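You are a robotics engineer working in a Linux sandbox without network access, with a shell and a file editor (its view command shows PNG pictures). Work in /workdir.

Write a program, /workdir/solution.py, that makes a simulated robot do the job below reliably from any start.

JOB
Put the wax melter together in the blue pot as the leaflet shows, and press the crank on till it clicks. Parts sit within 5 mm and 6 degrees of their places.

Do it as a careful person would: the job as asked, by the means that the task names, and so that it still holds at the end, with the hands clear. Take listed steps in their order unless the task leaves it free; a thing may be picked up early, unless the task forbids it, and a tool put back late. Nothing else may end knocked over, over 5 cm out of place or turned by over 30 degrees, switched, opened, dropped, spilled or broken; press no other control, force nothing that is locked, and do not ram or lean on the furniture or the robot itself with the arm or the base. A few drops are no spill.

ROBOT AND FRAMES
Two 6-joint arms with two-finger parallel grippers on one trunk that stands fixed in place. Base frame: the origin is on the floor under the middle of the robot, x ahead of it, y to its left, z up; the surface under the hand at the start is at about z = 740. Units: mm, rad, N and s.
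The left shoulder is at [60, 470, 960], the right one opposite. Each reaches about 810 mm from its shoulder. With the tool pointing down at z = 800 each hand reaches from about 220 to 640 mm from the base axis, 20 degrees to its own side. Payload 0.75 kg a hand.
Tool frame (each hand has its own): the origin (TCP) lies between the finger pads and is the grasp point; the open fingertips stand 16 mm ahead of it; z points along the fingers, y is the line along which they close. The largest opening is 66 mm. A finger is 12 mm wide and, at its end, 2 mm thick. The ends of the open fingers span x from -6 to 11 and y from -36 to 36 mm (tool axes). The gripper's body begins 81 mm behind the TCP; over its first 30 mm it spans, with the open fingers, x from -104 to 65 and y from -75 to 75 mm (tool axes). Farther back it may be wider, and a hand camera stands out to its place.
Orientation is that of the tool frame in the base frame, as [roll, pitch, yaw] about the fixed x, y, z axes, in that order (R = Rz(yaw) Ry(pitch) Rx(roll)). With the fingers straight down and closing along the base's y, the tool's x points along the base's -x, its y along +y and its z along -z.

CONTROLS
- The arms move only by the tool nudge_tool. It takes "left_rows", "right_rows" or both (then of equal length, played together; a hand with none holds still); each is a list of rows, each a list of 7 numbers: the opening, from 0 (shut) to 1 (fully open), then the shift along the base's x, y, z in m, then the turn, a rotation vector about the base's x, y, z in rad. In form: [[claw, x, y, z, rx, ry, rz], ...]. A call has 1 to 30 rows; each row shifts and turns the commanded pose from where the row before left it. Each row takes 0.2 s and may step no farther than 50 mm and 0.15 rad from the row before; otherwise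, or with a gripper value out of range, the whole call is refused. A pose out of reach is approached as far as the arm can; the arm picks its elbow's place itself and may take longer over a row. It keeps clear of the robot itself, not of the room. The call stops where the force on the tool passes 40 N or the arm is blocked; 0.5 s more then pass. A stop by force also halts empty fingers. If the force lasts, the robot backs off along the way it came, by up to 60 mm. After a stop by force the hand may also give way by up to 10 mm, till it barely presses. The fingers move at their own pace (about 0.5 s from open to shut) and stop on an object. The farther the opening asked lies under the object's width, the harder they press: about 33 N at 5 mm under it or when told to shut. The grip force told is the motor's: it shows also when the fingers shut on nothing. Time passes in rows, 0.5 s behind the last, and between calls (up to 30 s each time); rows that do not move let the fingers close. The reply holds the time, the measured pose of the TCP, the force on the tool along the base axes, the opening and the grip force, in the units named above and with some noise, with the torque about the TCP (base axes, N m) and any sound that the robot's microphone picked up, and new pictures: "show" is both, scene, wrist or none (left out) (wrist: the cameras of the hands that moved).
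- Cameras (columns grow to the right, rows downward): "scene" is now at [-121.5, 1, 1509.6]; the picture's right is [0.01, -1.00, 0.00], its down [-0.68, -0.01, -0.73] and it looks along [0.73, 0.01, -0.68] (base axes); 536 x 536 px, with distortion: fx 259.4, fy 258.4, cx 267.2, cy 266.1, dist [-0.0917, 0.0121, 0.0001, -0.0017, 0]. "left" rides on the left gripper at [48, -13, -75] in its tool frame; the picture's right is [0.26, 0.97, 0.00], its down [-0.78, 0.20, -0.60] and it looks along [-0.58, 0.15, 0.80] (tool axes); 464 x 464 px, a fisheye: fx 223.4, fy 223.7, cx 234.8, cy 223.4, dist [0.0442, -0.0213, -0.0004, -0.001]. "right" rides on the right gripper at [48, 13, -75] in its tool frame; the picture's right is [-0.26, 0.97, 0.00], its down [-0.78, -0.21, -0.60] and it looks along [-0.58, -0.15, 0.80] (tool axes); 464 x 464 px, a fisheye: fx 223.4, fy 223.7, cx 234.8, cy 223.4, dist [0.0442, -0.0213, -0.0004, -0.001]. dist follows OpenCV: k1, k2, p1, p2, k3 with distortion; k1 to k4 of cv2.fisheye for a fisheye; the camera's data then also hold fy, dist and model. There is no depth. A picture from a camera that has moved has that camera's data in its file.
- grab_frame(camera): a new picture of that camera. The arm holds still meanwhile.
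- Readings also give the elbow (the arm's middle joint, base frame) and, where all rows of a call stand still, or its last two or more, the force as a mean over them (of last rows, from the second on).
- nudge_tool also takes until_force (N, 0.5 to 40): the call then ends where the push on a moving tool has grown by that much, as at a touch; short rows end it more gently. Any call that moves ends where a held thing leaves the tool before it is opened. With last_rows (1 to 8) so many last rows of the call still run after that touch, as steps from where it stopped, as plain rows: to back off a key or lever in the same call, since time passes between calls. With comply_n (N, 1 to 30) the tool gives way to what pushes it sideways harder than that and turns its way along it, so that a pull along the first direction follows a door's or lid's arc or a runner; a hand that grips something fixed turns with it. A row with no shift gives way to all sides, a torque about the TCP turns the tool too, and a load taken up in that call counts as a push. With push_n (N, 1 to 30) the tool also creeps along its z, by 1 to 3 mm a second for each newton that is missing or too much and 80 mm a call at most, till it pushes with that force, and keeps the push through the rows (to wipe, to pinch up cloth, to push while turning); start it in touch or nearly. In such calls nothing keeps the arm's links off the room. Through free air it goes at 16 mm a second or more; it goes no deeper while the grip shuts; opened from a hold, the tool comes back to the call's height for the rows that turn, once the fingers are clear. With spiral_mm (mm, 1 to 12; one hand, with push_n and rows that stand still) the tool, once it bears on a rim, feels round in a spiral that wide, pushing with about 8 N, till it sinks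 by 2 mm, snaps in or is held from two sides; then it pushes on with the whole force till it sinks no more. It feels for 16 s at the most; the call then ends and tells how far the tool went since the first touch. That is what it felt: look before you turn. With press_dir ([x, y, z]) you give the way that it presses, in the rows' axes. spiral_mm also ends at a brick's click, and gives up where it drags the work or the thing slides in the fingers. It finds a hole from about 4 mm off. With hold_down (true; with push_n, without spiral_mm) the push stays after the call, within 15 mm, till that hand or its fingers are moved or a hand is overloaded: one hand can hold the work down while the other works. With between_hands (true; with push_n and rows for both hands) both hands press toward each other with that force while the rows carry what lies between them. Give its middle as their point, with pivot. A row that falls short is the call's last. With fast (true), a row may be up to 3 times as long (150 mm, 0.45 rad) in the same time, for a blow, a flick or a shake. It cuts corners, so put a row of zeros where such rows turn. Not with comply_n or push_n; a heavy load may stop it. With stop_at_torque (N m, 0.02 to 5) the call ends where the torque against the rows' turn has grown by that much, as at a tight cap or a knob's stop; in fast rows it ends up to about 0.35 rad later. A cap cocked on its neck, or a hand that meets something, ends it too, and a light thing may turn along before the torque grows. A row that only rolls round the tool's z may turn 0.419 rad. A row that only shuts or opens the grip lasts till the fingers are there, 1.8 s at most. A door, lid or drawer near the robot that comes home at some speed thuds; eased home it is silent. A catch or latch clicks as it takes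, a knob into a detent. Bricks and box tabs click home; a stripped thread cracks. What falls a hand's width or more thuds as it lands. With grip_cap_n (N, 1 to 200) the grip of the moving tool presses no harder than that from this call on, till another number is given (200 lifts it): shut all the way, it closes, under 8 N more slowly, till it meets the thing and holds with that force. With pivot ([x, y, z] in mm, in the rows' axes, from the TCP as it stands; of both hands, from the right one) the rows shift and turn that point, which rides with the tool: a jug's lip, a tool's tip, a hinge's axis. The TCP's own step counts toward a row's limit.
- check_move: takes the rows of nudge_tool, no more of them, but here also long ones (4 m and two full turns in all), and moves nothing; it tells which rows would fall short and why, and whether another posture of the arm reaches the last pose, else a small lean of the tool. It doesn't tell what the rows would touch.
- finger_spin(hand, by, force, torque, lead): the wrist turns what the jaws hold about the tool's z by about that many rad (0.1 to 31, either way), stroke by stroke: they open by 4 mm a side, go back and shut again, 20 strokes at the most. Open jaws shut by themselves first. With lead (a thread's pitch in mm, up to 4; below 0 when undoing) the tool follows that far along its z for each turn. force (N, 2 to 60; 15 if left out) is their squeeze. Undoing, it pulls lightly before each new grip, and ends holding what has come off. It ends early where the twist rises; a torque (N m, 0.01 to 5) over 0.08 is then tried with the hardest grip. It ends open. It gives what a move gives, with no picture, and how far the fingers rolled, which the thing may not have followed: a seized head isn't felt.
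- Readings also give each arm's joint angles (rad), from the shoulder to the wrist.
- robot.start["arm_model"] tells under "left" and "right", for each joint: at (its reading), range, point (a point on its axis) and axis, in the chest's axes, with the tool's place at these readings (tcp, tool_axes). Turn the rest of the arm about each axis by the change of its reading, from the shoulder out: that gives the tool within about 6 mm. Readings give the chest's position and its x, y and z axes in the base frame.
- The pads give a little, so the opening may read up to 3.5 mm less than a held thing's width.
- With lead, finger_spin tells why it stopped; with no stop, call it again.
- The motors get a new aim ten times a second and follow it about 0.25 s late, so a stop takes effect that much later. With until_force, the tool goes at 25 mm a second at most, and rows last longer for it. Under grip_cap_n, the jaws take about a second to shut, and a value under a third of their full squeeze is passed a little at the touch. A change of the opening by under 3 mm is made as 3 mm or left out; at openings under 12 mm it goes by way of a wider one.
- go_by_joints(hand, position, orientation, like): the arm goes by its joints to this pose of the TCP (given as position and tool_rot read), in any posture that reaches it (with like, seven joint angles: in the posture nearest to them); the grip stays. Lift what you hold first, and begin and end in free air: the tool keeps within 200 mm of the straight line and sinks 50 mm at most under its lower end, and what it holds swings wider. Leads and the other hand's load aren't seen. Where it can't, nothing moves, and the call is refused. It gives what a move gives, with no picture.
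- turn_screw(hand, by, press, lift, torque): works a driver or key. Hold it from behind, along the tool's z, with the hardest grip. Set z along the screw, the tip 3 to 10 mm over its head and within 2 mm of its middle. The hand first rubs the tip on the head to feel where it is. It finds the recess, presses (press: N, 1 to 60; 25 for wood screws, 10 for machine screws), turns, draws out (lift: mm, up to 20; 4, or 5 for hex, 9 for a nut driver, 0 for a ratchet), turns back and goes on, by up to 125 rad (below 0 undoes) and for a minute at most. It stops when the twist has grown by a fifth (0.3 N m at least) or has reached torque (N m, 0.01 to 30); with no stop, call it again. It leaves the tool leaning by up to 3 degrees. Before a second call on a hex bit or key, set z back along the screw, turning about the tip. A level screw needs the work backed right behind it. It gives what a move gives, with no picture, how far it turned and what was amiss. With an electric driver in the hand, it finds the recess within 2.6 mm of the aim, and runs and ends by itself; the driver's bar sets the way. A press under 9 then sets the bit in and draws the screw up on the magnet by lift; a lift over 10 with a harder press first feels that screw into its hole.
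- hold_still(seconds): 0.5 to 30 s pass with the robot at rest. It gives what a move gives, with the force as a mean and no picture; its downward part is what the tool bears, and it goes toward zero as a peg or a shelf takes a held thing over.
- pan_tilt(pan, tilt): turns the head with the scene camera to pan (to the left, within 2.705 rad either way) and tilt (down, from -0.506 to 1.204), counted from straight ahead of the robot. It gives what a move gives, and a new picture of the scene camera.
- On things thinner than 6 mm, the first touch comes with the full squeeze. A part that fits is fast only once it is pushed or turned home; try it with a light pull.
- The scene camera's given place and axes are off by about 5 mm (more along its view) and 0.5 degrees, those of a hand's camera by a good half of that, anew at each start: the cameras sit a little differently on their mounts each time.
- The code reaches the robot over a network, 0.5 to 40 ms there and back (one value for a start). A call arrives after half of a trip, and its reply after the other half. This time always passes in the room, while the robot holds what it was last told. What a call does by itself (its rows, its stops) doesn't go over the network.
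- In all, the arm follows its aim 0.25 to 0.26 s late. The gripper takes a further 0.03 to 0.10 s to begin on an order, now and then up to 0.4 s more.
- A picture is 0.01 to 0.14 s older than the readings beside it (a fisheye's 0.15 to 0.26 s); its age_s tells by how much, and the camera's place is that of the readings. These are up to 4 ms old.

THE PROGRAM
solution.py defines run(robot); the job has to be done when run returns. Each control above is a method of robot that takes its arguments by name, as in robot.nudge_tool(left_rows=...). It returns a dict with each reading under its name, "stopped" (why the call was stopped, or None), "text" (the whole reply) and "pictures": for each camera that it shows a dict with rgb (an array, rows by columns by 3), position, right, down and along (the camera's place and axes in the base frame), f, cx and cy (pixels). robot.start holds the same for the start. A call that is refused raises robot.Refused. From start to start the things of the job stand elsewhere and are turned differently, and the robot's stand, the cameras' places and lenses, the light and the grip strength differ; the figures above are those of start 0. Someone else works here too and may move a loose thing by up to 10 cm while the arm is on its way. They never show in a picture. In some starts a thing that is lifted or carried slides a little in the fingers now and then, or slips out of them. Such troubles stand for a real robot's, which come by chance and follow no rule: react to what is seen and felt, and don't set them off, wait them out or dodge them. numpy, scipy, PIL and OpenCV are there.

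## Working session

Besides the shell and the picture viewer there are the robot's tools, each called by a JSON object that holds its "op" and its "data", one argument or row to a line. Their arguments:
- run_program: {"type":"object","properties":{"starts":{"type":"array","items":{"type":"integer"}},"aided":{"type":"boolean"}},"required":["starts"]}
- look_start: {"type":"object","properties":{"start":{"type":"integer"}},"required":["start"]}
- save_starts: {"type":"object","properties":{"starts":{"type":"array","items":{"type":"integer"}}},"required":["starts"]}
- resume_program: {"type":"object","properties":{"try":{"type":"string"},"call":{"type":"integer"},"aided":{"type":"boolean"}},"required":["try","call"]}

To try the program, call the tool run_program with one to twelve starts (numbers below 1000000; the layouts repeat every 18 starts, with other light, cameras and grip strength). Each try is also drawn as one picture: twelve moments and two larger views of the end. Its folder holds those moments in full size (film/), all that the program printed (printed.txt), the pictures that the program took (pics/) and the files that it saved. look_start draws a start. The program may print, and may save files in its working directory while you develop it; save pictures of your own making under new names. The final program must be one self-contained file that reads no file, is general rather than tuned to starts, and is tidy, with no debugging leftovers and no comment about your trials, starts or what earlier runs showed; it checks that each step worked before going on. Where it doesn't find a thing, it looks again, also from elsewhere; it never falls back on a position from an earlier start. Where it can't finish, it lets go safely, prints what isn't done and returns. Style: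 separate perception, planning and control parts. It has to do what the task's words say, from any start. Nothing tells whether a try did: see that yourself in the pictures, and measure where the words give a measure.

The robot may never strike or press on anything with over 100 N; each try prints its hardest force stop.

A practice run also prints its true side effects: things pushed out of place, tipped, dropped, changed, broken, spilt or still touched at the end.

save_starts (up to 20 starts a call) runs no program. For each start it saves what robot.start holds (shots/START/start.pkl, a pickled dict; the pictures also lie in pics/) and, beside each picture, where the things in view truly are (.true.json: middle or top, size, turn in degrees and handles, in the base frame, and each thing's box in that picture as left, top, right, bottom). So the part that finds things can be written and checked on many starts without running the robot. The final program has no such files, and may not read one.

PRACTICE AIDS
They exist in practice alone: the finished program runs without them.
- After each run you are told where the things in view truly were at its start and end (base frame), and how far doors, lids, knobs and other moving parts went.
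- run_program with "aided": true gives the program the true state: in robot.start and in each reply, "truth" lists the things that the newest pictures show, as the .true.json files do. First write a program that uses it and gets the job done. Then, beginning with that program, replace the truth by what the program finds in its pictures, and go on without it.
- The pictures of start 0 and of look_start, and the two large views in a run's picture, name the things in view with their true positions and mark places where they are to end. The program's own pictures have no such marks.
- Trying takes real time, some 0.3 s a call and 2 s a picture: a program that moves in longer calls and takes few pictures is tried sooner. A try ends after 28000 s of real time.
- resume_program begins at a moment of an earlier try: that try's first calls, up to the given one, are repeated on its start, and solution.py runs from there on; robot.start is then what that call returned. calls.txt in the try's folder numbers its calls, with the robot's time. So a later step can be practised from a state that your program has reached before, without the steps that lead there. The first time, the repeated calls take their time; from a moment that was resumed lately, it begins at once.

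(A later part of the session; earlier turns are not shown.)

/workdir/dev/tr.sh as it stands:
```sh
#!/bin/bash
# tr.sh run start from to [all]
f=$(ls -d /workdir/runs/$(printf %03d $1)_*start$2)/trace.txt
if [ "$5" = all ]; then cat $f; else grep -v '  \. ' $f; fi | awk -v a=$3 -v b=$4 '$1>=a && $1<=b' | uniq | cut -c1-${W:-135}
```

{"op": "run_program", "data": {
  "starts": [27,42,43,44,45,46,47,48,49,50,51,54],
  "aided": true
}}

```text
start 27: the program ran to its end; ended at 801 s after 491 calls; force stops 0; side effects: none; picture: runs/012_start27/film.png
truly, at the start (base frame, mm): water pot middle [553.0, -33.0, 807.0], turned -178.0 degrees; trivet middle [436.0, 210.0, 751.0], turned -91.0 degrees; wax pot middle [576.0, 272.0, 791.0], turned -91.0 degrees; stirrer middle [403.0, -265.0, 820.0], turned -90.0 degrees; melter lid middle [542.0, -275.0, 766.0], turned -90.0 degrees; wax strainer middle [596.0, 158.0, 760.0], turned -91.0 degrees; stopper middle [423.0, 321.0, 755.0], turned -91.0 degrees; dial thermometer middle [404.0, -356.0, 784.0], turned -90.0 degrees; crank middle [571.0, -384.0, 753.0], turned -116.0 degrees; pot tray middle [507.0, 237.0, 746.0], turned -91.0 degrees; stirrer block middle [403.0, -295.0, 760.0], turned -90.0 degrees; lid tray middle [498.0, -310.0, 746.0], turned -90.0 degrees
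truly, at the end (base frame, mm): water pot middle [555.0, -34.0, 807.0], turned -174.0 degrees; wax pot middle [555.0, -23.0, 807.0], turned -151.0 degrees; stirrer middle [555.0, -22.0, 835.0], turned -174.0 degrees; melter lid middle [556.0, -41.0, 870.0], turned -175.0 degrees; wax strainer middle [589.0, -20.0, 855.0], turned -63.0 degrees; stopper middle [589.0, -20.0, 874.0], turned -94.0 degrees; dial thermometer middle [516.0, -26.0, 848.0], turned -175.0 degrees; crank middle [552.0, 5.0, 914.0], turned -175.0 degrees; stirrer block middle [402.0, -296.0, 760.0], turned -90.0 degrees; lid tray middle [498.0, -310.0, 746.0], turned -90.0 degrees; pot tray middle [507.0, 237.0, 746.0], turned -91.0 degrees
310 Trouble: the thermometer has turned
449 ! ['heard: snap']
491 clock 801.3 cpu 80 wall 904

start 42: the program ran to its end; ended at 716 s after 435 calls; force stops 0; side effects: none; picture: runs/012_start42/film.png
truly, at the start (base frame, mm): water pot middle [505.0, -27.0, 807.0], turned 2.0 degrees; trivet middle [397.0, 203.0, 751.0], turned -89.0 degrees; wax pot middle [534.0, 270.0, 791.0], turned -89.0 degrees; stirrer middle [342.0, -286.0, 820.0], turned -84.0 degrees; melter lid middle [481.0, -282.0, 766.0], turned -84.0 degrees; wax strainer middle [597.0, 153.0, 760.0], turned -10.0 degrees; stopper middle [380.0, 313.0, 755.0], turned -89.0 degrees; dial thermometer middle [352.0, -377.0, 784.0], turned -84.0 degrees; crank middle [507.0, -390.0, 762.0], turned -84.0 degrees; pot tray middle [466.0, 233.0, 746.0], turned -89.0 degrees; stirrer block middle [345.0, -316.0, 760.0], turned -84.0 degrees; lid tray middle [441.0, -321.0, 746.0], turned -84.0 degrees
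truly, at the end (base frame, mm): water pot middle [505.0, -27.0, 807.0], turned 7.0 degrees; wax pot middle [507.0, -37.0, 807.0], turned -125.0 degrees; stirrer middle [507.0, -37.0, 835.0], turned 6.0 degrees; melter lid middle [505.0, -18.0, 870.0], turned 6.0 degrees; wax strainer middle [474.0, -39.0, 855.0], turned 18.0 degrees; stopper middle [475.0, -40.0, 874.0], turned -64.0 degrees; dial thermometer middle [546.0, -32.0, 848.0], turned 5.0 degrees; crank middle [511.0, -63.0, 914.0], turned 7.0 degrees; stirrer block middle [345.0, -317.0, 760.0], turned -83.0 degrees; lid tray middle [441.0, -321.0, 746.0], turned -84.0 degrees; pot tray middle [467.0, 233.0, 746.0], turned -89.0 degrees
394 ! ['heard: snap']
435 clock 716.0 cpu 70 wall 830

start 43: the program ran to its end; ended at 739 s after 433 calls; force stops 0; side effects: none; picture: runs/012_start43/film.png
truly, at the start (base frame, mm): water pot middle [447.0, 8.0, 807.0], turned -94.0 degrees; trivet middle [327.0, 241.0, 751.0], turned -91.0 degrees; wax pot middle [466.0, 302.0, 791.0], turned -91.0 degrees; stirrer middle [299.0, -276.0, 820.0], turned -87.0 degrees; melter lid middle [438.0, -279.0, 766.0], turned -87.0 degrees; wax strainer middle [442.0, 184.0, 760.0], turned -106.0 degrees; stopper middle [315.0, 351.0, 755.0], turned -91.0 degrees; dial thermometer middle [304.0, -367.0, 784.0], turned -87.0 degrees; crank middle [487.0, -396.0, 753.0], turned 176.0 degrees; pot tray middle [398.0, 267.0, 746.0], turned -91.0 degrees; stirrer block middle [300.0, -306.0, 760.0], turned -87.0 degrees; lid tray middle [396.0, -316.0, 746.0], turned -87.0 degrees
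truly, at the end (base frame, mm): water pot middle [445.0, 11.0, 807.0], turned -94.0 degrees; wax pot middle [435.0, 10.0, 807.0], turned -116.0 degrees; melter lid middle [454.0, 10.0, 870.0], turned -93.0 degrees; wax strainer middle [437.0, 45.0, 855.0], turned -155.0 degrees; stopper middle [437.0, 44.0, 874.0], turned -163.0 degrees; dial thermometer middle [433.0, -27.0, 848.0], turned -93.0 degrees; crank middle [408.0, 14.0, 914.0], turned -96.0 degrees; stirrer block middle [300.0, -308.0, 760.0], turned -87.0 degrees; lid tray middle [396.0, -316.0, 746.0], turned -87.0 degrees; pot tray middle [398.0, 267.0, 746.0], turned -91.0 degrees
392 ! ['heard: snap']
433 clock 738.6 cpu 75 wall 818

start 44: the program ran to its end; ended at 704 s after 431 calls; force stops 0; side effects: none; picture: runs/012_start44/film.png
truly, at the start (base frame, mm): water pot middle [559.0, -75.0, 807.0], turned -85.0 degrees; trivet middle [438.0, 166.0, 751.0], turned -85.0 degrees; wax pot middle [569.0, 243.0, 791.0], turned -85.0 degrees; stirrer middle [388.0, -327.0, 820.0], turned -88.0 degrees; melter lid middle [527.0, -334.0, 766.0], turned -88.0 degrees; wax strainer middle [582.0, 111.0, 760.0], turned 128.0 degrees; stopper middle [413.0, 275.0, 755.0], turned -85.0 degrees; dial thermometer middle [391.0, -418.0, 784.0], turned -88.0 degrees; crank middle [545.0, -443.0, 762.0], turned -88.0 degrees; stirrer block middle [389.0, -357.0, 760.0], turned -88.0 degrees; pot tray middle [505.0, 201.0, 746.0], turned -85.0 degrees; lid tray middle [484.0, -370.0, 746.0], turned -88.0 degrees
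truly, at the end (base frame, mm): water pot middle [561.0, -80.0, 807.0], turned -92.0 degrees; wax pot middle [549.0, -79.0, 807.0], turned -87.0 degrees; stirrer middle [548.0, -79.0, 835.0], turned -92.0 degrees; melter lid middle [567.0, -80.0, 870.0], turned -92.0 degrees; wax strainer middle [550.0, -46.0, 855.0], turned 79.0 degrees; stopper middle [550.0, -46.0, 874.0], turned -155.0 degrees; dial thermometer middle [547.0, -118.0, 848.0], turned -92.0 degrees; crank middle [521.0, -78.0, 914.0], turned -92.0 degrees; stirrer block middle [389.0, -358.0, 760.0], turned -88.0 degrees; lid tray middle [484.0, -370.0, 746.0], turned -88.0 degrees
389 ! ['heard: snap']
431 clock 704.5 cpu 71 wall 805

start 45: the program ran to its end; ended at 750 s after 452 calls; force stops 0; side effects: none; picture: runs/012_start45/film.png
truly, at the start (base frame, mm): water pot middle [553.0, -33.0, 807.0], turned -178.0 degrees; trivet middle [437.0, 210.0, 751.0], turned -91.0 degrees; wax pot middle [576.0, 272.0, 791.0], turned -91.0 degrees; stirrer middle [403.0, -265.0, 820.0], turned -90.0 degrees; melter lid middle [542.0, -275.0, 766.0], turned -90.0 degrees; wax strainer middle [596.0, 157.0, 760.0], turned -91.0 degrees; stopper middle [423.0, 320.0, 755.0], turned -91.0 degrees; dial thermometer middle [403.0, -356.0, 784.0], turned -90.0 degrees; crank middle [571.0, -385.0, 753.0], turned -116.0 degrees; stirrer block middle [403.0, -295.0, 760.0], turned -90.0 degrees; lid tray middle [498.0, -310.0, 746.0], turned -90.0 degrees; pot tray middle [507.0, 237.0, 746.0], turned -91.0 degrees
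truly, at the end (base frame, mm): water pot middle [552.0, -34.0, 807.0], turned 164.0 degrees; wax pot middle [556.0, -24.0, 807.0], turned -80.0 degrees; stirrer middle [557.0, -23.0, 835.0], turned 164.0 degrees; melter lid middle [552.0, -42.0, 870.0], turned 165.0 degrees; wax strainer middle [591.0, -33.0, 855.0], turned -87.0 degrees; stopper middle [591.0, -33.0, 874.0], turned -108.0 degrees; dial thermometer middle [520.0, -14.0, 848.0], turned 165.0 degrees; crank middle [566.0, 3.0, 914.0], turned 162.0 degrees; stirrer block middle [402.0, -296.0, 760.0], turned -90.0 degrees; lid tray middle [498.0, -310.0, 746.0], turned -90.0 degrees; pot tray middle [507.0, 237.0, 746.0], turned -91.0 degrees
413 ! ['heard: snap']
452 clock 750.5 cpu 74 wall 846

start 46: the program ran to its end; ended at 789 s after 449 calls; force stops 0; side effects: none; picture: runs/012_start46/film.png
truly, at the start (base frame, mm): water pot middle [495.0, -13.0, 807.0], turned 129.0 degrees; trivet middle [378.0, 242.0, 751.0], turned -90.0 degrees; wax pot middle [516.0, 306.0, 791.0], turned -90.0 degrees; stirrer middle [326.0, -268.0, 820.0], turned -90.0 degrees; melter lid middle [465.0, -278.0, 766.0], turned -90.0 degrees; wax strainer middle [493.0, 195.0, 760.0], turned -142.0 degrees; stopper middle [363.0, 352.0, 755.0], turned -90.0 degrees; dial thermometer middle [327.0, -359.0, 784.0], turned -90.0 degrees; crank middle [480.0, -388.0, 762.0], turned -90.0 degrees; stirrer block middle [326.0, -298.0, 760.0], turned -90.0 degrees; lid tray middle [421.0, -313.0, 746.0], turned -90.0 degrees; pot tray middle [448.0, 270.0, 746.0], turned -90.0 degrees
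truly, at the end (base frame, mm): water pot middle [480.0, -18.0, 807.0], turned 157.0 degrees; wax pot middle [486.0, -9.0, 807.0], turned -134.0 degrees; stirrer middle [486.0, -8.0, 835.0], turned -22.0 degrees; melter lid middle [479.0, -25.0, 870.0], turned 157.0 degrees; wax strainer middle [518.0, -21.0, 855.0], turned -119.0 degrees; stopper middle [518.0, -21.0, 874.0], turned -90.0 degrees; dial thermometer middle [450.0, 7.0, 848.0], turned 157.0 degrees; crank middle [497.0, 17.0, 914.0], turned 156.0 degrees; pot tray middle [448.0, 270.0, 746.0], turned -90.0 degrees; stirrer block middle [324.0, -300.0, 760.0], turned -90.0 degrees
370 ! ['heard: snap']
387 ! ["right hand out of reach, approached as far as the arm can: row 8 (row 8: the arm would meet the robot's body; short by 10.0 mm and 0.0 rad)"]
388 ! ["right hand out of reach, approached as far as the arm can: row 1 (row 1: the arm would meet the robot's body; short by 3.0 mm and 0.0 rad)"]
390 ! ["right hand out of reach, approached as far as the arm can: row 1 (row 1: the arm would meet the robot's body; short by 10.0 mm and 0.035 rad)"]
395 ! ["right hand out of reach, approached as far as the arm can: row 2 (row 2: the arm would meet the robot's body; short by 4.0 mm and 0.0 rad)"]
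396 ! ["right hand out of reach, approached as far as the arm can: row 1 (row 1: the arm would meet the robot's body; short by 5.0 mm and 0.0 rad)"]
449 clock 788.5 cpu 68 wall 850

start 47: the program ran to its end; ended at 817 s after 489 calls; force stops 0; side effects: none; picture: runs/012_start47/film.png
truly, at the start (base frame, mm): water pot middle [554.0, -4.0, 807.0], turned 110.0 degrees; trivet middle [437.0, 246.0, 751.0], turned -91.0 degrees; wax pot middle [576.0, 307.0, 791.0], turned -91.0 degrees; stirrer middle [386.0, -310.0, 820.0], turned -82.0 degrees; melter lid middle [525.0, -301.0, 766.0], turned -82.0 degrees; wax strainer middle [578.0, 173.0, 760.0], turned 75.0 degrees; stopper middle [424.0, 356.0, 755.0], turned -91.0 degrees; dial thermometer middle [398.0, -400.0, 784.0], turned -83.0 degrees; crank middle [584.0, -391.0, 753.0], turned 31.0 degrees; pot tray middle [507.0, 273.0, 746.0], turned -91.0 degrees; stirrer block middle [390.0, -339.0, 760.0], turned -82.0 degrees; lid tray middle [486.0, -342.0, 746.0], turned -82.0 degrees
truly, at the end (base frame, mm): water pot middle [556.0, -4.0, 807.0], turned 111.0 degrees; wax pot middle [567.0, 0.0, 807.0], turned 178.0 degrees; melter lid middle [549.0, -6.0, 870.0], turned 111.0 degrees; wax strainer middle [580.0, -31.0, 855.0], turned 68.0 degrees; stopper middle [580.0, -31.0, 874.0], turned -139.0 degrees; dial thermometer middle [553.0, 37.0, 848.0], turned 110.0 degrees; crank middle [592.0, 11.0, 914.0], turned 112.0 degrees; stirrer block middle [388.0, -340.0, 760.0], turned -82.0 degrees; lid tray middle [486.0, -342.0, 746.0], turned -82.0 degrees; pot tray middle [507.0, 273.0, 746.0], turned -91.0 degrees
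106 lowered trivet False off 1.0,-1.1,19.9,-0.8,-0.3,0.0
450 ! ['heard: snap']
489 clock 816.6 cpu 79 wall 910

start 48: the program ran to its end; ended at 787 s after 497 calls; force stops 0; side effects: none; picture: runs/012_start48/film.png
truly, at the start (base frame, mm): water pot middle [568.0, -17.0, 807.0], turned -61.0 degrees; trivet middle [428.0, 242.0, 751.0], turned -90.0 degrees; wax pot middle [566.0, 306.0, 791.0], turned -90.0 degrees; stirrer middle [401.0, -275.0, 820.0], turned -88.0 degrees; melter lid middle [540.0, -282.0, 766.0], turned -88.0 degrees; wax strainer middle [531.0, 178.0, 760.0], turned 87.0 degrees; stopper middle [413.0, 352.0, 755.0], turned -90.0 degrees; dial thermometer middle [404.0, -366.0, 784.0], turned -89.0 degrees; crank middle [558.0, -400.0, 753.0], turned -162.0 degrees; stirrer block middle [402.0, -305.0, 760.0], turned -88.0 degrees; pot tray middle [498.0, 270.0, 746.0], turned -90.0 degrees; lid tray middle [497.0, -318.0, 746.0], turned -88.0 degrees
truly, at the end (base frame, mm): water pot middle [572.0, -19.0, 807.0], turned -68.0 degrees; trivet middle [562.0, -23.0, 752.0], turned -68.0 degrees; wax pot middle [562.0, -23.0, 807.0], turned -90.0 degrees; stirrer middle [562.0, -23.0, 835.0], turned -66.0 degrees; melter lid middle [579.0, -16.0, 870.0], turned -69.0 degrees; wax strainer middle [549.0, 9.0, 855.0], turned 35.0 degrees; stopper middle [549.0, 9.0, 874.0], turned -137.0 degrees; dial thermometer middle [575.0, -59.0, 848.0], turned -68.0 degrees; crank middle [537.0, -33.0, 914.0], turned -69.0 degrees; stirrer block middle [401.0, -306.0, 760.0], turned -89.0 degrees; lid tray middle [497.0, -318.0, 746.0], turned -88.0 degrees; pot tray middle [498.0, 270.0, 746.0], turned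 -90.0 degrees
294 Trouble: the fingers have not closed on the stopper
301 Trouble: the stopper is no longer where it was
357 Trouble: the thermometer has turned
456 ! ['heard: snap']
497 clock 786.7 cpu 80 wall 884

start 49: the program ran to its end; ended at 343 s after 192 calls; force stops 2, the hardest at 54 N; side effects: none; picture: runs/012_start49/film.png
truly, at the start (base frame, mm): water pot middle [515.0, -29.0, 807.0], turned -98.0 degrees; trivet middle [382.0, 233.0, 751.0], turned -88.0 degrees; wax pot middle [517.0, 301.0, 791.0], turned -88.0 degrees; stirrer middle [337.0, -282.0, 820.0], turned -83.0 degrees; melter lid middle [476.0, -275.0, 766.0], turned -83.0 degrees; wax strainer middle [543.0, 162.0, 760.0], turned -137.0 degrees; stopper middle [363.0, 342.0, 755.0], turned -88.0 degrees; dial thermometer middle [348.0, -372.0, 784.0], turned -83.0 degrees; crank middle [504.0, -383.0, 762.0], turned -83.0 degrees; stirrer block middle [340.0, -312.0, 760.0], turned -83.0 degrees; lid tray middle [437.0, -315.0, 746.0], turned -83.0 degrees; pot tray middle [451.0, 263.0, 746.0], turned -88.0 degrees
truly, at the end (base frame, mm): water pot middle [330.0, -16.0, 807.0], turned -102.0 degrees; wax pot middle [320.0, -15.0, 807.0], turned -144.0 degrees; stirrer middle [337.0, -282.0, 820.0], turned -83.0 degrees; melter lid middle [476.0, -275.0, 766.0], turned -83.0 degrees; wax strainer middle [543.0, 162.0, 760.0], turned -137.0 degrees; stopper middle [363.0, 342.0, 755.0], turned -88.0 degrees; dial thermometer middle [348.0, -372.0, 784.0], turned -83.0 degrees; crank middle [504.0, -383.0, 762.0], turned -83.0 degrees; stirrer block middle [340.0, -312.0, 760.0], turned -83.0 degrees; pot tray middle [451.0, 263.0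, 746.0], turned -88.0 degrees; lid tray middle [437.0, -315.0, 746.0], turned -83.0 degrees
155 Trouble: the fingers have not closed on the stirrer
168 Trouble: the fingers have not closed on the stirrer
176 Trouble: the stirrer is no longer where it was
184 Trouble: the stirrer is no longer where it was
187 ! ["right hand out of reach, approached as far as the arm can: row 22 (row 22: the arm would meet the robot's body; short by 6.0 mm and 0.052 rad)"]
190 ! ['stopped in row 4 (right hand): the force on the tool passed its limit at 54 N (the readings are from after the stop); the commanded pose is now the measured one']
190 Trouble: a move was stopped: stopped in row 4 (right hand): the force on the tool passed its limit at 54 N (the readings are from after the stop); the commanded pose is now the measured one
191 ! ['stopped in row 3 (right hand): the force on the tool passed its limit at 46 N (the readings are from after the stop); the commanded pose is now the measured one']
191 Trouble: a move was stopped: stopped in row 3 (right hand): the force on the tool passed its limit at 46 N (the readings are from after the stop); the commanded pose is now the measured one
191 Stopped, as a move was stopped: stopped in row 3 (right hand): the force on the tool passed its limit at 46 N (the readings are from after the stop); the commanded pose is now the measured one. Not put in: stirrer, lid, strainer, stopper, thermometer, crank
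192 clock 342.6 cpu 40 wall 383

start 50: the program ran to its end; ended at 743 s after 447 calls; force stops 0; side effects: none; picture: runs/012_start50/film.png
truly, at the start (base frame, mm): water pot middle [434.0, -24.0, 807.0], turned 92.0 degrees; trivet middle [328.0, 242.0, 751.0], turned -90.0 degrees; wax pot middle [466.0, 306.0, 791.0], turned -90.0 degrees; stirrer middle [289.0, -264.0, 820.0], turned -90.0 degrees; melter lid middle [428.0, -274.0, 766.0], turned -90.0 degrees; wax strainer middle [464.0, 181.0, 760.0], turned -47.0 degrees; stopper middle [313.0, 352.0, 755.0], turned -90.0 degrees; dial thermometer middle [289.0, -355.0, 784.0], turned -90.0 degrees; crank middle [442.0, -384.0, 762.0], turned -90.0 degrees; stirrer block middle [289.0, -294.0, 760.0], turned -90.0 degrees; lid tray middle [384.0, -309.0, 746.0], turned -90.0 degrees; pot tray middle [398.0, 270.0, 746.0], turned -90.0 degrees
truly, at the end (base frame, mm): water pot middle [435.0, -24.0, 807.0], turned 90.0 degrees; wax pot middle [446.0, -25.0, 807.0], turned -133.0 degrees; stirrer middle [447.0, -26.0, 835.0], turned -89.0 degrees; melter lid middle [428.0, -25.0, 870.0], turned 89.0 degrees; wax strainer middle [447.0, -60.0, 855.0], turned -91.0 degrees; stopper middle [448.0, -60.0, 874.0], turned -137.0 degrees; dial thermometer middle [448.0, 13.0, 848.0], turned 90.0 degrees; crank middle [475.0, -25.0, 914.0], turned 90.0 degrees; stirrer block middle [287.0, -297.0, 760.0], turned -90.0 degrees; lid tray middle [384.0, -309.0, 746.0], turned -90.0 degrees; pot tray middle [398.0, 270.0, 746.0], turned -90.0 degrees
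324 ! ['stopped in row 5 (right hand): the held thing left the tool; the commanded pose is now the measured one']
324 Trouble: a move was stopped: stopped in row 5 (right hand): the held thing left the tool; the commanded pose is now the measured one
406 ! ['heard: snap']
447 clock 743.3 cpu 76 wall 832

start 51: the program ran to its end; ended at 673 s after 414 calls; force stops 0; side effects: none; picture: runs/012_start51/film.png
truly, at the start (base frame, mm): water pot middle [435.0, -15.0, 807.0], turned -91.0 degrees; trivet middle [328.0, 242.0, 751.0], turned -90.0 degrees; wax pot middle [466.0, 306.0, 791.0], turned -90.0 degrees; stirrer middle [303.0, -265.0, 820.0], turned -90.0 degrees; melter lid middle [442.0, -275.0, 766.0], turned -90.0 degrees; wax strainer middle [439.0, 189.0, 760.0], turned 88.0 degrees; stopper middle [313.0, 352.0, 755.0], turned -90.0 degrees; dial thermometer middle [303.0, -356.0, 784.0], turned -90.0 degrees; crank middle [457.0, -385.0, 762.0], turned -90.0 degrees; stirrer block middle [303.0, -295.0, 760.0], turned -90.0 degrees; pot tray middle [398.0, 270.0, 746.0], turned -90.0 degrees; lid tray middle [398.0, -310.0, 746.0], turned -90.0 degrees
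truly, at the end (base frame, mm): water pot middle [435.0, -16.0, 807.0], turned -89.0 degrees; trivet middle [426.0, -15.0, 752.0], turned -89.0 degrees; wax pot middle [424.0, -17.0, 807.0], turned -155.0 degrees; stirrer middle [423.0, -17.0, 835.0], turned -91.0 degrees; melter lid middle [442.0, -16.0, 871.0], turned -89.0 degrees; wax strainer middle [423.0, 17.0, 855.0], turned 43.0 degrees; stopper middle [423.0, 16.0, 874.0], turned -157.0 degrees; dial thermometer middle [424.0, -55.0, 848.0], turned -89.0 degrees; crank middle [396.0, -17.0, 914.0], turned -90.0 degrees; stirrer block middle [303.0, -297.0, 760.0], turned -90.0 degrees; lid tray middle [398.0, -310.0, 746.0], turned -90.0 degrees; pot tray middle [398.0, 270.0, 746.0], turned -90.0 degrees
305 Trouble: the thermometer has turned
374 ! ['heard: snap']
414 clock 673.2 cpu 68 wall 778

start 54: the program ran to its end; ended at 830 s after 502 calls; force stops 0; side effects: none; picture: runs/012_start54/film.png
truly, at the start (base frame, mm): water pot middle [537.0, 18.0, 807.0], turned -167.0 degrees; trivet middle [378.0, 242.0, 751.0], turned -90.0 degrees; wax pot middle [516.0, 306.0, 791.0], turned -90.0 degrees; stirrer middle [353.0, -265.0, 820.0], turned -90.0 degrees; melter lid middle [492.0, -275.0, 766.0], turned -90.0 degrees; wax strainer middle [541.0, 201.0, 760.0], turned -84.0 degrees; stopper middle [363.0, 352.0, 755.0], turned -90.0 degrees; dial thermometer middle [354.0, -356.0, 784.0], turned -90.0 degrees; crank middle [537.0, -392.0, 753.0], turned 17.0 degrees; stirrer block middle [353.0, -295.0, 760.0], turned -90.0 degrees; pot tray middle [448.0, 270.0, 746.0], turned -90.0 degrees; lid tray middle [448.0, -310.0, 746.0], turned -90.0 degrees
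truly, at the end (base frame, mm): water pot middle [535.0, 21.0, 807.0], turned -174.0 degrees; wax pot middle [533.0, 31.0, 807.0], turned -105.0 degrees; melter lid middle [535.0, 14.0, 870.0], turned -175.0 degrees; wax strainer middle [567.0, 35.0, 855.0], turned -56.0 degrees; stopper middle [568.0, 35.0, 874.0], turned -85.0 degrees; dial thermometer middle [495.0, 29.0, 848.0], turned -175.0 degrees; crank middle [531.0, 60.0, 914.0], turned -174.0 degrees; stirrer block middle [352.0, -296.0, 760.0], turned -89.0 degrees; lid tray middle [448.0, -310.0, 746.0], turned -90.0 degrees; pot tray middle [448.0, 270.0, 746.0], turned -90.0 degrees
460 ! ['heard: snap']
502 clock 830.1 cpu 81 wall 923
```

```bash
cd /workdir && cat src/b_solids.py src/d_vision.py
```

```text
# =============================================================================
# Shapes
# =============================================================================

EDGE_SPACING = 3.0


def line_samples(start, end, spacing=EDGE_SPACING):
    """Rows of (point, tangent) along a straight edge."""
    start, end = np.asarray(start, float), np.asarray(end, float)
    count = int(length(end - start) / spacing)
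    share = (np.arange(count) + 0.5) / max(count, 1)
    return np.hstack([start + share[:, None] * (end - start),
                      np.tile(unit(end - start), (count, 1))])


def arc_samples(radius, z, centre=(0.0, 0.0), start=0.0, sweep=2 * math.pi):
    """Rows of (point, tangent) along a level arc."""
    count = int(np.clip(2 * math.pi * radius / EDGE_SPACING, 16, 90) * sweep / (2 * math.pi))
    angle = start + sweep * (np.arange(count) + 0.5) / count
    c, s = np.cos(angle), np.sin(angle)
    return np.column_stack([centre[0] + radius * c, centre[1] + radius * s,
                            np.full(count, z), -s, c, np.zeros(count)])


class Turned:
    """A solid of revolution, given by its outline of (radius, height) corners.

    The corners that soft names are rounded off and show no edge.
    """

    def __init__(self, outline, place=np.eye(4), soft=()):
        self.outline = np.array(outline, float)
        self.place = place
        self.circles = [arc_samples(r, z) for k, (r, z) in enumerate(self.outline) if r > 0 and k not in soft]

    def edges(self, eye):
        """Its circles, and the flanks that are seen from eye."""
        eye = apply(inverse(self.place), eye)
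        curves = list(self.circles)
        for (r0, z0), (r1, z1) in zip(self.outline, self.outline[1:]):
            if z1 - z0 < EDGE_SPACING:
                continue
            cosine = (r0 + (r1 - r0) * (eye[2] - z0) / (z1 - z0)) / (length(eye[:2]) + 1e-9)
            for sign in (-1, 1) if abs(cosine) < 1 else ():
                angle = bearing(eye) + sign * math.acos(cosine)
                c, s = math.cos(angle), math.sin(angle)
                curves.append(line_samples((r0 * c, r0 * s, z0), (r1 * c, r1 * s, z1), 2.0))
        return [np.hstack([apply(self.place, c[:, :3]), c[:, 3:] @ self.place[:3, :3].T])
                for c in curves]

    def cuts(self, eye, points):
        """Which of the sight lines from eye to the points pass through it."""
        local = inverse(self.place)
        eye = apply(local, eye)
        ray = (apply(local, points) - eye)[:, None, :]
        (r0, z0), (r1, z1) = self.outline[:-1].T, self.outline[1:].T
        rise = np.where(abs(z1 - z0) < 1e-3, 1e-3, z1 - z0)
        slope = (r1 - r0) / rise
        radius, growth = r0 + slope * (eye[2] - z0), slope * ray[..., 2]
        a = (ray[..., :2] ** 2).sum(-1) - growth ** 2
        b = ray[..., :2] @ eye[:2] - radius * growth
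        square = b * b - a * (eye[:2] @ eye[:2] - radius ** 2)
        hit = np.zeros(square.shape, bool)
        for sign in (-1, 1):
            t = (-b + sign * np.sqrt(np.maximum(square, 0))) / (a + 1e-12)
            share = (eye[2] + t * ray[..., 2] - z0) / rise
            hit |= (square > 0) & (t > 0) & (t < 1) & (share >= 0) & (share <= 1)
        return hit.any(axis=1)


class Convex:
    """A convex solid, given by its corners and the pairs of them that are edges."""

    def __init__(self, corners, pairs):
        self.corners = np.array(corners, float)
        self.faces = ConvexHull(self.corners).equations
        self.lines = [line_samples(self.corners[i], self.corners[j]) for i, j in pairs]

    def edges(self, eye):
        return self.lines

    def cuts(self, eye, points):
        outside = self.faces[:, :3] @ eye + self.faces[:, 3]
        rate = (points - eye) @ self.faces[:, :3].T + 1e-12
        t = -outside / rate
        enter = np.where(rate < 0, t, 0).max(axis=1).clip(0, None)
        leave = np.where(rate > 0, t, 1).min(axis=1).clip(None, 1)
        return enter < leave

    def distances(self, points):
        """Roughly how far outside of it the points lie."""
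        return (points @ self.faces[:, :3].T + self.faces[:, 3]).max(axis=1)


class Rim:
    """The level outline of a rounded rectangle, which hides nothing."""

    def __init__(self, half_x, half_y, radius, z):
        self.curves = []
        for k, (sx, sy) in enumerate([(1, 1), (-1, 1), (-1, -1), (1, -1)]):
            x, y = sx * (half_x - radius), sy * (half_y - radius)
            self.curves.append(arc_samples(radius, z, (x, y), k * math.pi / 2, math.pi / 2))
            side = ((x, sy * half_y, z), (-x, sy * half_y, z)) if sx == sy else \
                   ((sx * half_x, y, z), (sx * half_x, -y, z))
            self.curves.append(line_samples(*side, 2 * EDGE_SPACING))

    def edges(self, eye):
        return self.curves

    def cuts(self, eye, points):
        return np.zeros(len(points), bool)


def prism(polygon, bottom, top, sides=None):
    """An upright prism; sides names those of its sides that have edges."""
    n = len(polygon)
    corners = [(x, y, z) for z in (bottom, top) for x, y in polygon]
    sides = range(n) if sides is None else sides
    pairs = [(i + k, (i + 1) % n + k) for i in sides for k in (0, n)]
    return Convex(corners, pairs + [(i, i + n) for i in sides if (i - 1) % n in sides])


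def box(xs, ys, zs, sides=None):
    return prism([(xs[0], ys[0]), (xs[1], ys[0]), (xs[1], ys[1]), (xs[0], ys[1])], *zs, sides)


def rod(start, end, radius):
    along = np.subtract(end, start)
    place = shift(*start) @ turn_z(bearing(along)) @ turn_y(math.pi / 2)
    return Turned([(radius, 0), (radius, length(along))], place, soft=(0, 1))


# =============================================================================
# Perception
# =============================================================================


class Unknown:
    """Numbers that a fit may change, each expected within its spread of zero."""

    def __init__(self, spread):
        self.spread = np.array(spread, float)
        self.value = np.zeros(len(self.spread))


def loose(mm, degrees):
    """An unknown shift and turn, with one spread for all axes or one for each."""
    return Unknown(np.concatenate([np.broadcast_to(mm, 3), np.broadcast_to(degrees, 3) * DEG]))


class ArmErrors:
    """How an arm's tool and camera truly lie, given what its motors read."""

    def __init__(self, hand):
        self.hand = hand
        self.joints = Unknown(np.array([1.2, 0.5, 1, 3, 2, 2.5]) * DEG)
        self.gains = Unknown(np.full(6, 0.35 * DEG))
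        self.flange = loose(1.5, 0.15)
        self.mount = loose(2.5, 0.3)

    def unknowns(self):
        return [self.joints, self.gains, self.flange, self.mount]

    def offsets(self, q):
        return self.joints.value + self.gains.value * (q - MIDDLE_POSTURE)

    def tool(self, q):
        """The tool's true pose at these readings."""
        return forward_kinematics(self.hand, q + self.offsets(q)) @ motion(self.flange.value)

    def angles(self, pose):
        """The readings at which the tool truly has this pose; None out of reach."""
        q = inverse_kinematics(self.hand, pose @ inverse(motion(self.flange.value)))
        return None if q is None else q - self.offsets(q)

    def jacobian(self, q, point):
        """How a point of the tool frame shifts, and the tool turns, with each joint."""
        poses = [self.tool(q + step) @ shift(*point) for step in [0, *np.eye(6) * 1e-5]]
        return np.array([difference(poses[0], pose) for pose in poses[1:]]).T / 1e-5


class Thing:
    """A shape with a pose: in the base frame, or in the tool frame of its holder."""

    def __init__(self, name, pose, solids=None):
        self.name = name
        self.solids = solids or SHAPES[name]
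        self.points = np.vstack([c for s in self.solids for c in s.edges(np.array([999.0, 0, 0]))])[:, :3]
        self.middle = (self.points.min(axis=0) + self.points.max(axis=0)) / 2
        self.radius = length(self.points - self.middle).max() + 3
        self.put(pose)

    def put(self, pose, play=None, holder=None, pivot=None):
        """Take it to lie at pose, give or take play, which turns about pivot."""
        self.holder = holder
        self.play = play or loose((8, 8, 0.2), (0.1, 0.1, 10))
        self.anchor = shift(*(pose[:3, 3] if pivot is None else pivot))
        self.rest = inverse(self.anchor) @ pose

    @property
    def pose(self):
        return self.anchor @ motion(self.play.value) @ self.rest

    @property
    def position(self):
        return self.pose[:3, 3]


def sample(image, pixels):
    pixels = pixels.astype(np.float32)
    return cv2.remap(image, pixels[..., 0], pixels[..., 1], cv2.INTER_LINEAR,
                     borderMode=cv2.BORDER_REPLICATE)


class View:
    """One picture, with the means to tell where a point shows in it."""

    def __init__(self, picture, errors=None, tool=None, opening=0.0):
        self.lens = picture
        self.errors = errors
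        self.hand = errors.hand if errors else None
        self.image = cv2.GaussianBlur((picture["rgb"].astype(np.float32) / 255) ** 0.7, (0, 0), 0.6)
        axes = np.column_stack([picture["right"], picture["down"], picture["along"]])
        self.mount = pose_of(picture["position"], Rotation.from_matrix(axes).as_matrix())
        self.fingers = []
        if errors:
            self.q = inverse_kinematics(self.hand, tool)
            self.mount = inverse(tool) @ self.mount
            self.wobble = loose(0.4, 0.15)
            self.fingers = [finger_thing(self.hand, side, opening) for side in (-1, 1)]
        else:
            self.wobble = loose(6.0, 0.6)

    @property
    def tool(self):
        return self.errors.tool(self.q) @ motion(self.wobble.value)

    def camera(self, holder=None):
        """The camera's pose in the base frame, or in its tool's if holder is given."""
        if not self.errors:
            return self.mount @ motion(self.wobble.value)
        mount = self.mount @ motion(self.errors.mount.value)
        return mount if holder else self.tool @ mount

    def seen_pose(self, thing):
        return inverse(self.camera(thing.holder)) @ thing.pose

    def pixels(self, points):
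        """Where points, given in the camera's frame, show in the picture."""
        x, y, z = np.moveaxis(points, -1, 0)
        k = self.lens["dist"]
        if self.lens["model"] == "fisheye":
            r = np.hypot(x, y) + 1e-9
            angle = np.minimum(np.arctan2(r, z), 1.5)
            a2 = angle * angle
            gain = angle * (1 + a2 * (k[0] + a2 * (k[1] + a2 * (k[2] + a2 * k[3])))) / r
            u, v = x * gain, y * gain
        else:
            x, y = x / np.maximum(z, 1), y / np.maximum(z, 1)
            r2 = x * x + y * y
            gain = 1 + r2 * (k[0] + r2 * (k[1] + r2 * k[4]))
            u = x * gain + 2 * k[2] * x * y + k[3] * (r2 + 2 * x * x)
            v = y * gain + k[2] * (r2 + 2 * y * y) + 2 * k[3] * x * y
        return np.stack([self.lens["f"] * u + self.lens["cx"],
                         self.lens["fy"] * v + self.lens["cy"]], axis=-1)

    def in_frame(self, pixels, margin=5):
        rows, columns = self.image.shape[:2]
        u, v = np.moveaxis(pixels, -1, 0)
        inside = (u > margin) & (v > margin) & (u < columns - margin) & (v < rows - margin)
        if self.lens["model"] == "fisheye":
            inside &= np.hypot(u - self.lens["cx"], v - self.lens["cy"]) < 1.05 * self.lens["f"]
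            inside &= v < 0.86 * rows
        return inside

    def project(self, points, holder=None):
        return self.pixels(apply(inverse(self.camera(holder)), points))

    def colours(self, pixels):
        return sample(self.image, pixels)

    def grain(self):
        """The doubled direction of each edge as a vector, short where the edge is faint."""
        smooth = cv2.GaussianBlur(self.image, (0, 0), 0.9)
        dx, dy = (cv2.Sobel(smooth, -1, *order) / 8 for order in ((1, 0), (0, 1)))
        xx, yy, xy = ((a * b).sum(axis=2) for a, b in ((dx, dx), (dy, dy), (dx, dy)))
        return np.dstack([xx - yy, 2 * xy]) / (xx + yy + 0.02 ** 2)[..., None]

    def hidden(self, points, things):
        """Which points, given in the camera's frame, lie behind things or fingers."""
        rays = unit(points)
        ends = points - 1.2 * rays
        hidden = np.zeros(len(points), bool)
        for thing in self.fingers + [t for t in things if t.holder in (None, self.hand)]:
            pose = self.seen_pose(thing)
            near = ~hidden & (length(np.cross(rays, apply(pose, thing.middle))) < thing.radius)
            if near.any():
                back = inverse(pose)
                local = apply(back, ends[near])
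                hidden[near] = np.any([s.cuts(back[:3, 3], local) for s in thing.solids], axis=0)
        return hidden


def finger_thing(hand, side, opening):
    blade = Convex(FINGER_BLADE * (1, side, 1), [(0, 1), (1, 4), (2, 5)])
    thing = Thing("finger", np.eye(4), [blade, Convex(FINGER_ROOT * (1, side, 1), [])])
    thing.radius = 120.0
    thing.put(shift(y=side * opening / 2), holder=hand)
    return thing


def coolness(colours):
    """Above zero for blue and teal, below for wood."""
    return (colours[..., 2] - colours[..., 0]) / (colours[..., 2] + colours[..., 0] + 0.1)


class Outline:
    """The edges of one thing that one view should show, and where it does show them."""

    STEP = 0.5

    def __init__(self, view, thing, others):
        self.view, self.thing = view, thing
        pose = view.seen_pose(thing)
        curves = [c for solid in thing.solids for c in solid.edges(inverse(pose)[:3, 3])]
        rows = np.vstack(curves)
        curve = np.repeat(np.arange(len(curves)), [len(c) for c in curves])
        points = apply(pose, rows[:, :3])
        pixels = view.pixels(points)
        along = view.pixels(apply(pose, rows[:, :3] + 0.1 * rows[:, 3:])) - pixels
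        keep = view.in_frame(pixels)
        if thing not in view.fingers:
            keep[keep] = ~view.hidden(points[keep], {thing, *others})
        self.points, self.pixels, self.curve = rows[keep, :3], pixels[keep], curve[keep]
        self.along = unit(along[keep])
        self.across = self.along[:, ::-1] * (-1, 1)
        self.weight = np.minimum(length(along[keep]) * 10 * EDGE_SPACING / 3, 1)

    def __len__(self):
        return len(self.points)

    def profiles(self, reach):
        """Offsets across the edges, and the colours found there."""
        offsets = np.arange(-reach - 1.5, reach + 1.51, self.STEP)
        line = self.pixels[:, None] + offsets[:, None] * self.across[:, None]
        colours = sum(self.view.colours(line + s * self.along[:, None]) for s in (-1, 0, 1)) / 3
        return offsets[2:-2], colours

    def match(self, reach, by_tint=False):
        """Seek each edge within reach pixels; by_tint seeks a step from teal to wood."""
        offsets, colours = self.profiles(reach)
        if by_tint:
            cool = np.clip(coolness(colours), -0.03, 0.15)
            slope = cool[:, :-4] - cool[:, 4:]
        else:
            slope = length(colours[:, 3:-1] - colours[:, 1:-3])
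        peak = (slope[:, 1:-1] >= slope[:, :-2]) & (slope[:, 1:-1] > slope[:, 2:])
        nearness = np.exp(-0.5 * (offsets[1:-1] / (0.6 * reach)) ** 2)
        best = 1 + (peak * slope[:, 1:-1] * nearness).argmax(axis=1)
        rows = np.arange(len(self))
        before, top, after = (slope[rows, best + k] for k in (-1, 0, 1))
        fraction = 0.5 * (before - after) / np.minimum(before - 2 * top + after, -1e-9)
        offset = offsets[best] + self.STEP * np.clip(fraction, -0.5, 0.5)
        self.found = self.pixels + offset[:, None] * self.across
        self.contrast = peak[rows, best - 1] * np.clip((top - 0.008) / 0.025, 0, 1)
        self.trust = self.weight * self.contrast * np.where(self.crowded(), 0.2, 1)

    def crowded(self):
        """Which edges run so near to another one that the two blur together."""
        i, j = cKDTree(self.pixels).query_pairs(5.0, output_type="ndarray").T
        gap = abs(((self.pixels[i] - self.pixels[j]) * self.across[i]).sum(axis=1))
        parallel = abs((self.across[i] * self.across[j]).sum(axis=1)) > 0.9
        close = parallel & (self.curve[i] != self.curve[j]) & (gap > 0.6) & (gap < 3.0)
        return np.isin(np.arange(len(self)), np.concatenate([i[close], j[close]]))

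    def misses(self, pose=None):
        """How many pixels each edge of the shape lies from the one that was found."""
        pose = self.view.seen_pose(self.thing) if pose is None else pose
        return ((self.view.pixels(apply(pose, self.points)) - self.found) * self.across).sum(axis=1)

    def unknowns(self):
        errors = self.view.errors
        if self.thing.holder:
            return [self.thing.play, errors.mount]
        return [self.thing.play, self.view.wobble] + (errors.unknowns() if errors else [])


def outlines_of(views, things, others):
    every = (Outline(view, thing, others) for view in views for thing in things
             if thing.holder in (None, view.hand))
    return [outline for outline in every if len(outline) > 3]


def adjust(outlines, unknowns, tolerance):
    """One robust Gauss-Newton step that lays the outlines on their matches."""
    ends = np.cumsum([len(u.value) for u in unknowns])
    columns = {u: np.arange(end - len(u.value), end) for u, end in zip(unknowns, ends)}
    spread = np.concatenate([u.spread for u in unknowns])
    now = np.concatenate([u.value for u in unknowns]) / spread
    blocks = []
    for outline in outlines:
        free = [u for u in outline.unknowns() if u in columns]
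        miss, slopes = outline.misses(), []
        for unknown in free:
            for k, size in enumerate(unknown.spread):
                unknown.value[k] += 1e-3 * size
                slopes.append((outline.misses() - miss) / 1e-3)
                unknown.value[k] -= 1e-3 * size
        if free:
            index = np.concatenate([columns[u] for u in free])
            blocks.append((index, np.array(slopes).T, miss, outline.trust))
    step = np.zeros(len(now))
    for _ in range(4):
        matrix, vector = np.eye(len(now)), now.copy()
        for index, slopes, miss, trust in blocks:
            left = (miss + slopes @ step[index]) / tolerance
            weighted = slopes.T * (trust / (1 + left ** 2) ** 1.5 / tolerance ** 2)
            matrix[np.ix_(index, index)] += weighted @ slopes
            vector[index] += weighted @ miss
        step = -np.linalg.solve(matrix, vector)
    for unknown, index in columns.items():
        unknown.value += step[index] * unknown.spread


def fit(views, things, unknowns, others=(), reaches=(6, 4, 3, 2, 2), by_tint=False, fingers=False):
    """Change the unknowns till the things' edges lie on those in the views."""
    for reach in reaches:
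        outlines = outlines_of(views, things, [*things, *others])
        if fingers:
            outlines += [o for view in views for o in outlines_of([view], view.fingers, [])]
        for outline in outlines:
            outline.match(reach, by_tint)
        adjust(outlines, unknowns, max(0.35 * reach, 0.7))


def agreement(views, thing, others=()):
    """The share of a thing's edges that the views show where they should be."""
    good, total = 0.0, 8.0
    for outline in outlines_of(views, [thing], others):
        outline.match(4)
        good += (outline.weight * outline.contrast * np.exp(-0.5 * (outline.misses() / 1.2) ** 2)).sum()
        total += outline.weight.sum()
    return good / total
```

```bash
cd /workdir && W=160 dev/tr.sh 12 49 40 50; W=160 dev/tr.sh 12 49 143 192 all | grep -v "see wax\|see pot"
```

```text
44   seek lid 0.85 (459.1,-274.3,743.9 y7.0 t0.4) T[457.1,-277.3,744 y7 t0]
44   seek stirrer 0.50 (317.3,-334.4,749.1 y6.9 t0.2) T[337.0,-282.0,749 y7 t0]
44   seek thermometer 0.68 (350.6,-370.2,748.7 y-0.0 t0.1) T[348.0,-372.0,748 y7 t1]
44   dial (350.6,-370.2,748.7 y4.1 t0.1) T[348.0,-372.0,748 y7 t1]
44   seek crank 0.81 (533.0,-376.3,743.8 y7.3 t0.0) T[529.8,-379.8,744 y7 t0]
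48   seek pot 0.73 (506.5,-23.7,739.3 y-7.3 t0.3) T[504.1,-27.5,740 y-8 t0]
48 found pot (510.1,-26.6,740.0 y-8.2 t0.0) T[504.1,-27.5,740 y-8 t0]
48 found wax pot (521.7,304.3,744.4 y1.0 t0.1) T[517.0,301.0,744 y2 t0]
48 found trivet (385.4,234.6,744.0 y2.2 t0.0) T[382.0,233.0,744 y2 t0]
48 found strainer (548.0,165.3,744.0 y1.0 t0.0) T[543.0,162.0,744 y-47 t0]
48 found stopper (366.0,344.4,743.8 y1.0 t0.0) T[363.0,342.0,744 y2 t0]
48 found lid (461.5,-277.2,744.1 y6.5 t0.1) T[457.1,-277.3,744 y7 t0]
48 found stirrer (319.2,-335.9,749.0 y6.7 t0.2) T[337.0,-282.0,749 y7 t0]
48 found thermometer (352.1,-372.0,748.9 y3.7 t0.1) T[348.0,-372.0,748 y7 t1]
48 found crank (534.4,-380.0,744.0 y6.5 t0.0) T[529.8,-379.8,744 y7 t0]
48 found block (338.9,-357.5,744.0 y41.7 t0.0) T[340.0,-312.0,744 y7 t0]
48 left -0.4,0.2,-0.4,-0.2,-0.4,-2.3 -1.1,0.2,-0.6
48 right -1.7,-0.3,0.4,4.3,-1.4,-1.8 -1.3,0.3,-1.2
48 PLAN pot right cost 2.5 lean 0 q 0.88,0.95,0.82,-0.08,1.39,-0.94 > 1.17,0.64,1.42,-0.08,1.11,-0.65 goal (338.1,-10.6,740.0 y-8.2 t0.0)
143    . l swing<travel at 365.9,-5.0,902.3 e 5.1,1.2,4.1 eq -8,-2,-9,-1,2,-2 bias 4,-4,7,-4,-8,1 F -6,11,0 w 66.1
144 CHECK wax pot 0.0
145    . l slide<travel at 366.6,-7.4,918.4 e 0.8,-2.5,8.1 eq 1,2,-30,-1,18,0 bias 4,-5,27,-4,-19,1 F -2,6,-3 w 66.1
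146    . l swing<travel at 326.9,467.0,1073.4 e -3.1,-3.0,-6.5 eq 12,-7,28,-1,-15,7 bias -2,-3,8,-3,-10,-0 F 5,-0,2 w 66.1
146 PLAN stirrer right cost 1.1 lean 0 q 0.51,-0.01,2.23,-0.07,0.94,-0.39 > 1.07,0.70,1.07,-0.07,1.40,0.49 goal (325.5,-14.0,764.7 y-11.4 t0.0)
147    . r swing<travel at 349.9,-355.7,932.9 e -0.5,-0.6,-0.2 eq -2,0,0,1,3,-3 bias 1,-5,4,-0,-4,1 F 0,2,4 w 65.7
149    . r swing<travel at 294.6,-310.0,933.3 e 0.7,0.5,0.2 eq -1,1,-2,1,-1,-6 bias 1,-5,5,-0,-4,2 F 5,3,-0 w 65.7
150   see stirrer 0.35 (321.5,-343.7,748.7 y6.9 t1.7) T[337.0,-282.0,749 y7 t0]
152    . r slide<pick at 321.2,-343.0,933.4 e 0.5,-1.5,0.2 eq -5,-1,1,-1,-0,-4 bias 3,-4,4,-0,-4,3 F -4,-2,-1 w 27.7
153    . r slide<pick at 322.0,-340.5,894.6 e 1.2,1.0,0.9 eq 1,2,-6,-0,3,5 bias 2,-5,6,-0,-4,2 F 0,1,3 w 27.7
154    . r slide<settle at 320.5,-341.2,879.4 e -0.3,0.3,-0.3 eq 1,0,1,-0,-1,5 bias 2,-5,6,-0,-4,0 F 1,1,3 w 27.7
155 grip -> 0.0 25.9
155 PRINT Trouble: the fingers have not closed on the stirrer
157    . r slide<back_off at 320.8,-342.5,918.2 e 0.3,-0.1,-0.4 eq -0,0,2,-1,-4,-9 bias 2,-5,5,0,-3,4 F 0,1,-4 w 14.0
157 PLAN stirrer right cost 1.3 lean 0 q 0.49,-0.04,2.27,-0.08,0.90,-0.41 > 1.07,0.70,1.07,-0.07,1.40,0.49 goal (325.5,-14.0,764.7 y-11.4 t0.0)
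158    . r slide<travel at 321.7,-342.9,926.0 e 0.9,-0.4,0.4 eq -3,1,-3,1,2,-1 bias 3,-5,6,-0,-3,4 F -1,0,-4 w 14.0
159    . r swing<travel at 348.8,-364.0,934.0 e -0.3,-0.4,0.5 eq -1,-4,2,0,-1,2 bias 3,-5,5,-0,-3,4 F -6,-1,-1 w 14.0
162    . r swing<travel at 291.2,-319.2,931.7 e -1.2,0.1,-1.7 eq 3,2,4,-1,-2,5 bias 2,-5,4,-0,-2,2 F 4,2,-0 w 65.9
163   see stirrer 0.40 (323.1,-349.7,748.7 y6.9 t3.6) T[337.0,-282.0,749 y7 t0]
165    . r slide<pick at 317.0,-348.0,931.1 e -1.0,0.1,-0.6 eq 3,-2,4,-2,-2,5 bias 2,-5,3,0,-2,1 F -5,-2,-0 w 27.7
166    . r slide<pick at 317.3,-348.7,893.6 e -0.7,-0.6,-0.1 eq -2,-2,3,1,-1,0 bias 2,-4,3,0,-2,1 F 0,1,2 w 27.7
167    . r slide<settle at 318.3,-348.1,880.3 e 0.4,-0.0,0.6 eq 1,-2,0,-4,-2,3 bias 2,-3,3,1,-1,0 F 1,0,3 w 27.7
168 grip -> 0.0 25.6
168 PRINT Trouble: the fingers have not closed on the stirrer
170    . r slide<back_off at 317.3,-347.6,918.7 e -0.6,0.3,-0.9 eq 1,1,3,2,-3,-4 bias 1,-4,2,1,-1,1 F -0,0,-4 w 14.0
170 PLAN stirrer right cost 1.5 lean 0 q 0.48,-0.07,2.31,-0.09,0.87,-0.42 > 1.07,0.70,1.07,-0.07,1.40,0.49 goal (325.5,-14.0,764.7 y-11.4 t0.0)
171    . r slide<travel at 316.8,-347.8,925.7 e -0.5,-0.2,-0.8 eq -2,1,2,3,-2,-10 bias 2,-4,1,-0,-0,5 F -1,0,-5 w 14.0
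172    . r swing<travel at 289.2,-326.5,933.3 e -0.4,-0.6,-1.2 eq -2,0,4,2,-3,0 bias 2,-4,0,-1,1,5 F 6,3,-1 w 14.0
175    . r swing<travel at 346.6,-371.0,933.5 e 0.3,-0.6,-1.0 eq -2,3,0,0,-1,2 bias 3,-5,0,-1,1,5 F -5,-2,-1 w 65.9
176   see stirrer 0.34 (321.7,-344.0,749.2 y9.3 t4.9) T[337.0,-282.0,749 y7 t0]
176 PRINT Trouble: the stirrer is no longer where it was
177    . r swing<travel at 243.2,-277.3,966.6 e 1.5,-0.2,1.6 eq -3,-1,-5,-2,2,-8 bias 4,-4,1,-0,0,7 F 1,-1,-3 w 65.9
179    . r swing<travel at 224.1,-462.8,964.9 e 0.2,-0.3,-0.1 eq 3,6,-3,-5,3,10 bias 3,-6,2,1,-0,3 F 4,2,2 w 65.9
180   seek stirrer 0.44 (189.1,-526.7,748.9 y163.6 t0.7) T[337.0,-282.0,749 y7 t0]
180 PLAN stirrer right cost 1.9 lean 0 q -0.37,-0.54,2.72,-0.06,0.98,-0.87 > 1.07,0.70,1.07,-0.07,1.40,0.49 goal (325.5,-14.0,764.7 y168.6 t0.0)
181    . r swing<travel at 176.0,-489.4,929.6 e 0.6,0.2,0.4 eq 7,3,-2,-3,0,4 bias 1,-7,3,2,-1,2 F 4,-0,2 w 65.9
183    . r swing<travel at 210.4,-554.6,930.5 e 0.6,-1.8,1.2 eq -8,-3,-3,1,-2,-9 bias 4,-6,3,1,0,5 F -2,3,-2 w 65.9
184   see stirrer 0.21 (198.1,-517.9,745.0 y156.6 t0.4) T[337.0,-282.0,749 y7 t0]
184 PRINT Trouble: the stirrer is no longer where it was
185    . r swing<travel at 188.5,-414.4,964.7 e -0.0,-0.4,-0.3 eq -8,-3,3,4,-2,-5 bias 6,-5,3,0,0,6 F -1,-2,-4 w 65.9
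187 PRINT ! ["right hand out of reach, approached as far as the arm can: row 22 (row 22: the arm would meet the robot's body; short by 6.0 mm and 0.052 rad)"]
188    . r swing<travel at 108.2,-540.1,969.1 e 63.1,-7.1,4.1 eq 641,109,-39,82,-44,1041 bias -80,-80,30,-61,32,-80 F 11,10,8 w 63.7
189   seek stirrer 0.55 (331.3,-462.8,748.9 y88.1 t0.6) T[337.0,-282.0,749 y7 t0]
189 PLAN stirrer right cost 1.6 lean 0 q 0.04,-0.03,2.28,-0.06,0.93,0.03 > 1.08,0.70,1.07,-0.08,1.40,-0.30 goal (325.5,-14.0,764.7 y168.6 t0.0)
190 PRINT ! ['stopped in row 4 (right hand): the force on the tool passed its limit at 54 N (the readings are from after the stop); the commanded pose is now th
190 PRINT Trouble: a move was stopped: stopped in row 4 (right hand): the force on the tool passed its limit at 54 N (the readings are from after the stop); the
190 PLAN stirrer right cost 1.6 lean 0 q 0.04,-0.03,2.28,-0.06,0.93,0.03 > 1.08,0.70,1.07,-0.08,1.40,-0.30 goal (325.5,-14.0,764.7 y168.6 t0.0)
191 PRINT ! ['stopped in row 3 (right hand): the force on the tool passed its limit at 46 N (the readings are from after the stop); the commanded pose is now th
191 PRINT Trouble: a move was stopped: stopped in row 3 (right hand): the force on the tool passed its limit at 46 N (the readings are from after the stop); the
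191 PRINT Stopped, as a move was stopped: stopped in row 3 (right hand): the force on the tool passed its limit at 46 N (the readings are from after the stop); 
192    . r swing<travel at 330.9,-506.4,1091.9 e 0.9,-36.4,11.9 eq -123,-12,-28,-16,1,-124 bias 14,-74,49,-53,32,15 F -4,-0,-5 w 66.1
192 PRINT clock 342.6 cpu 40 wall 383
```

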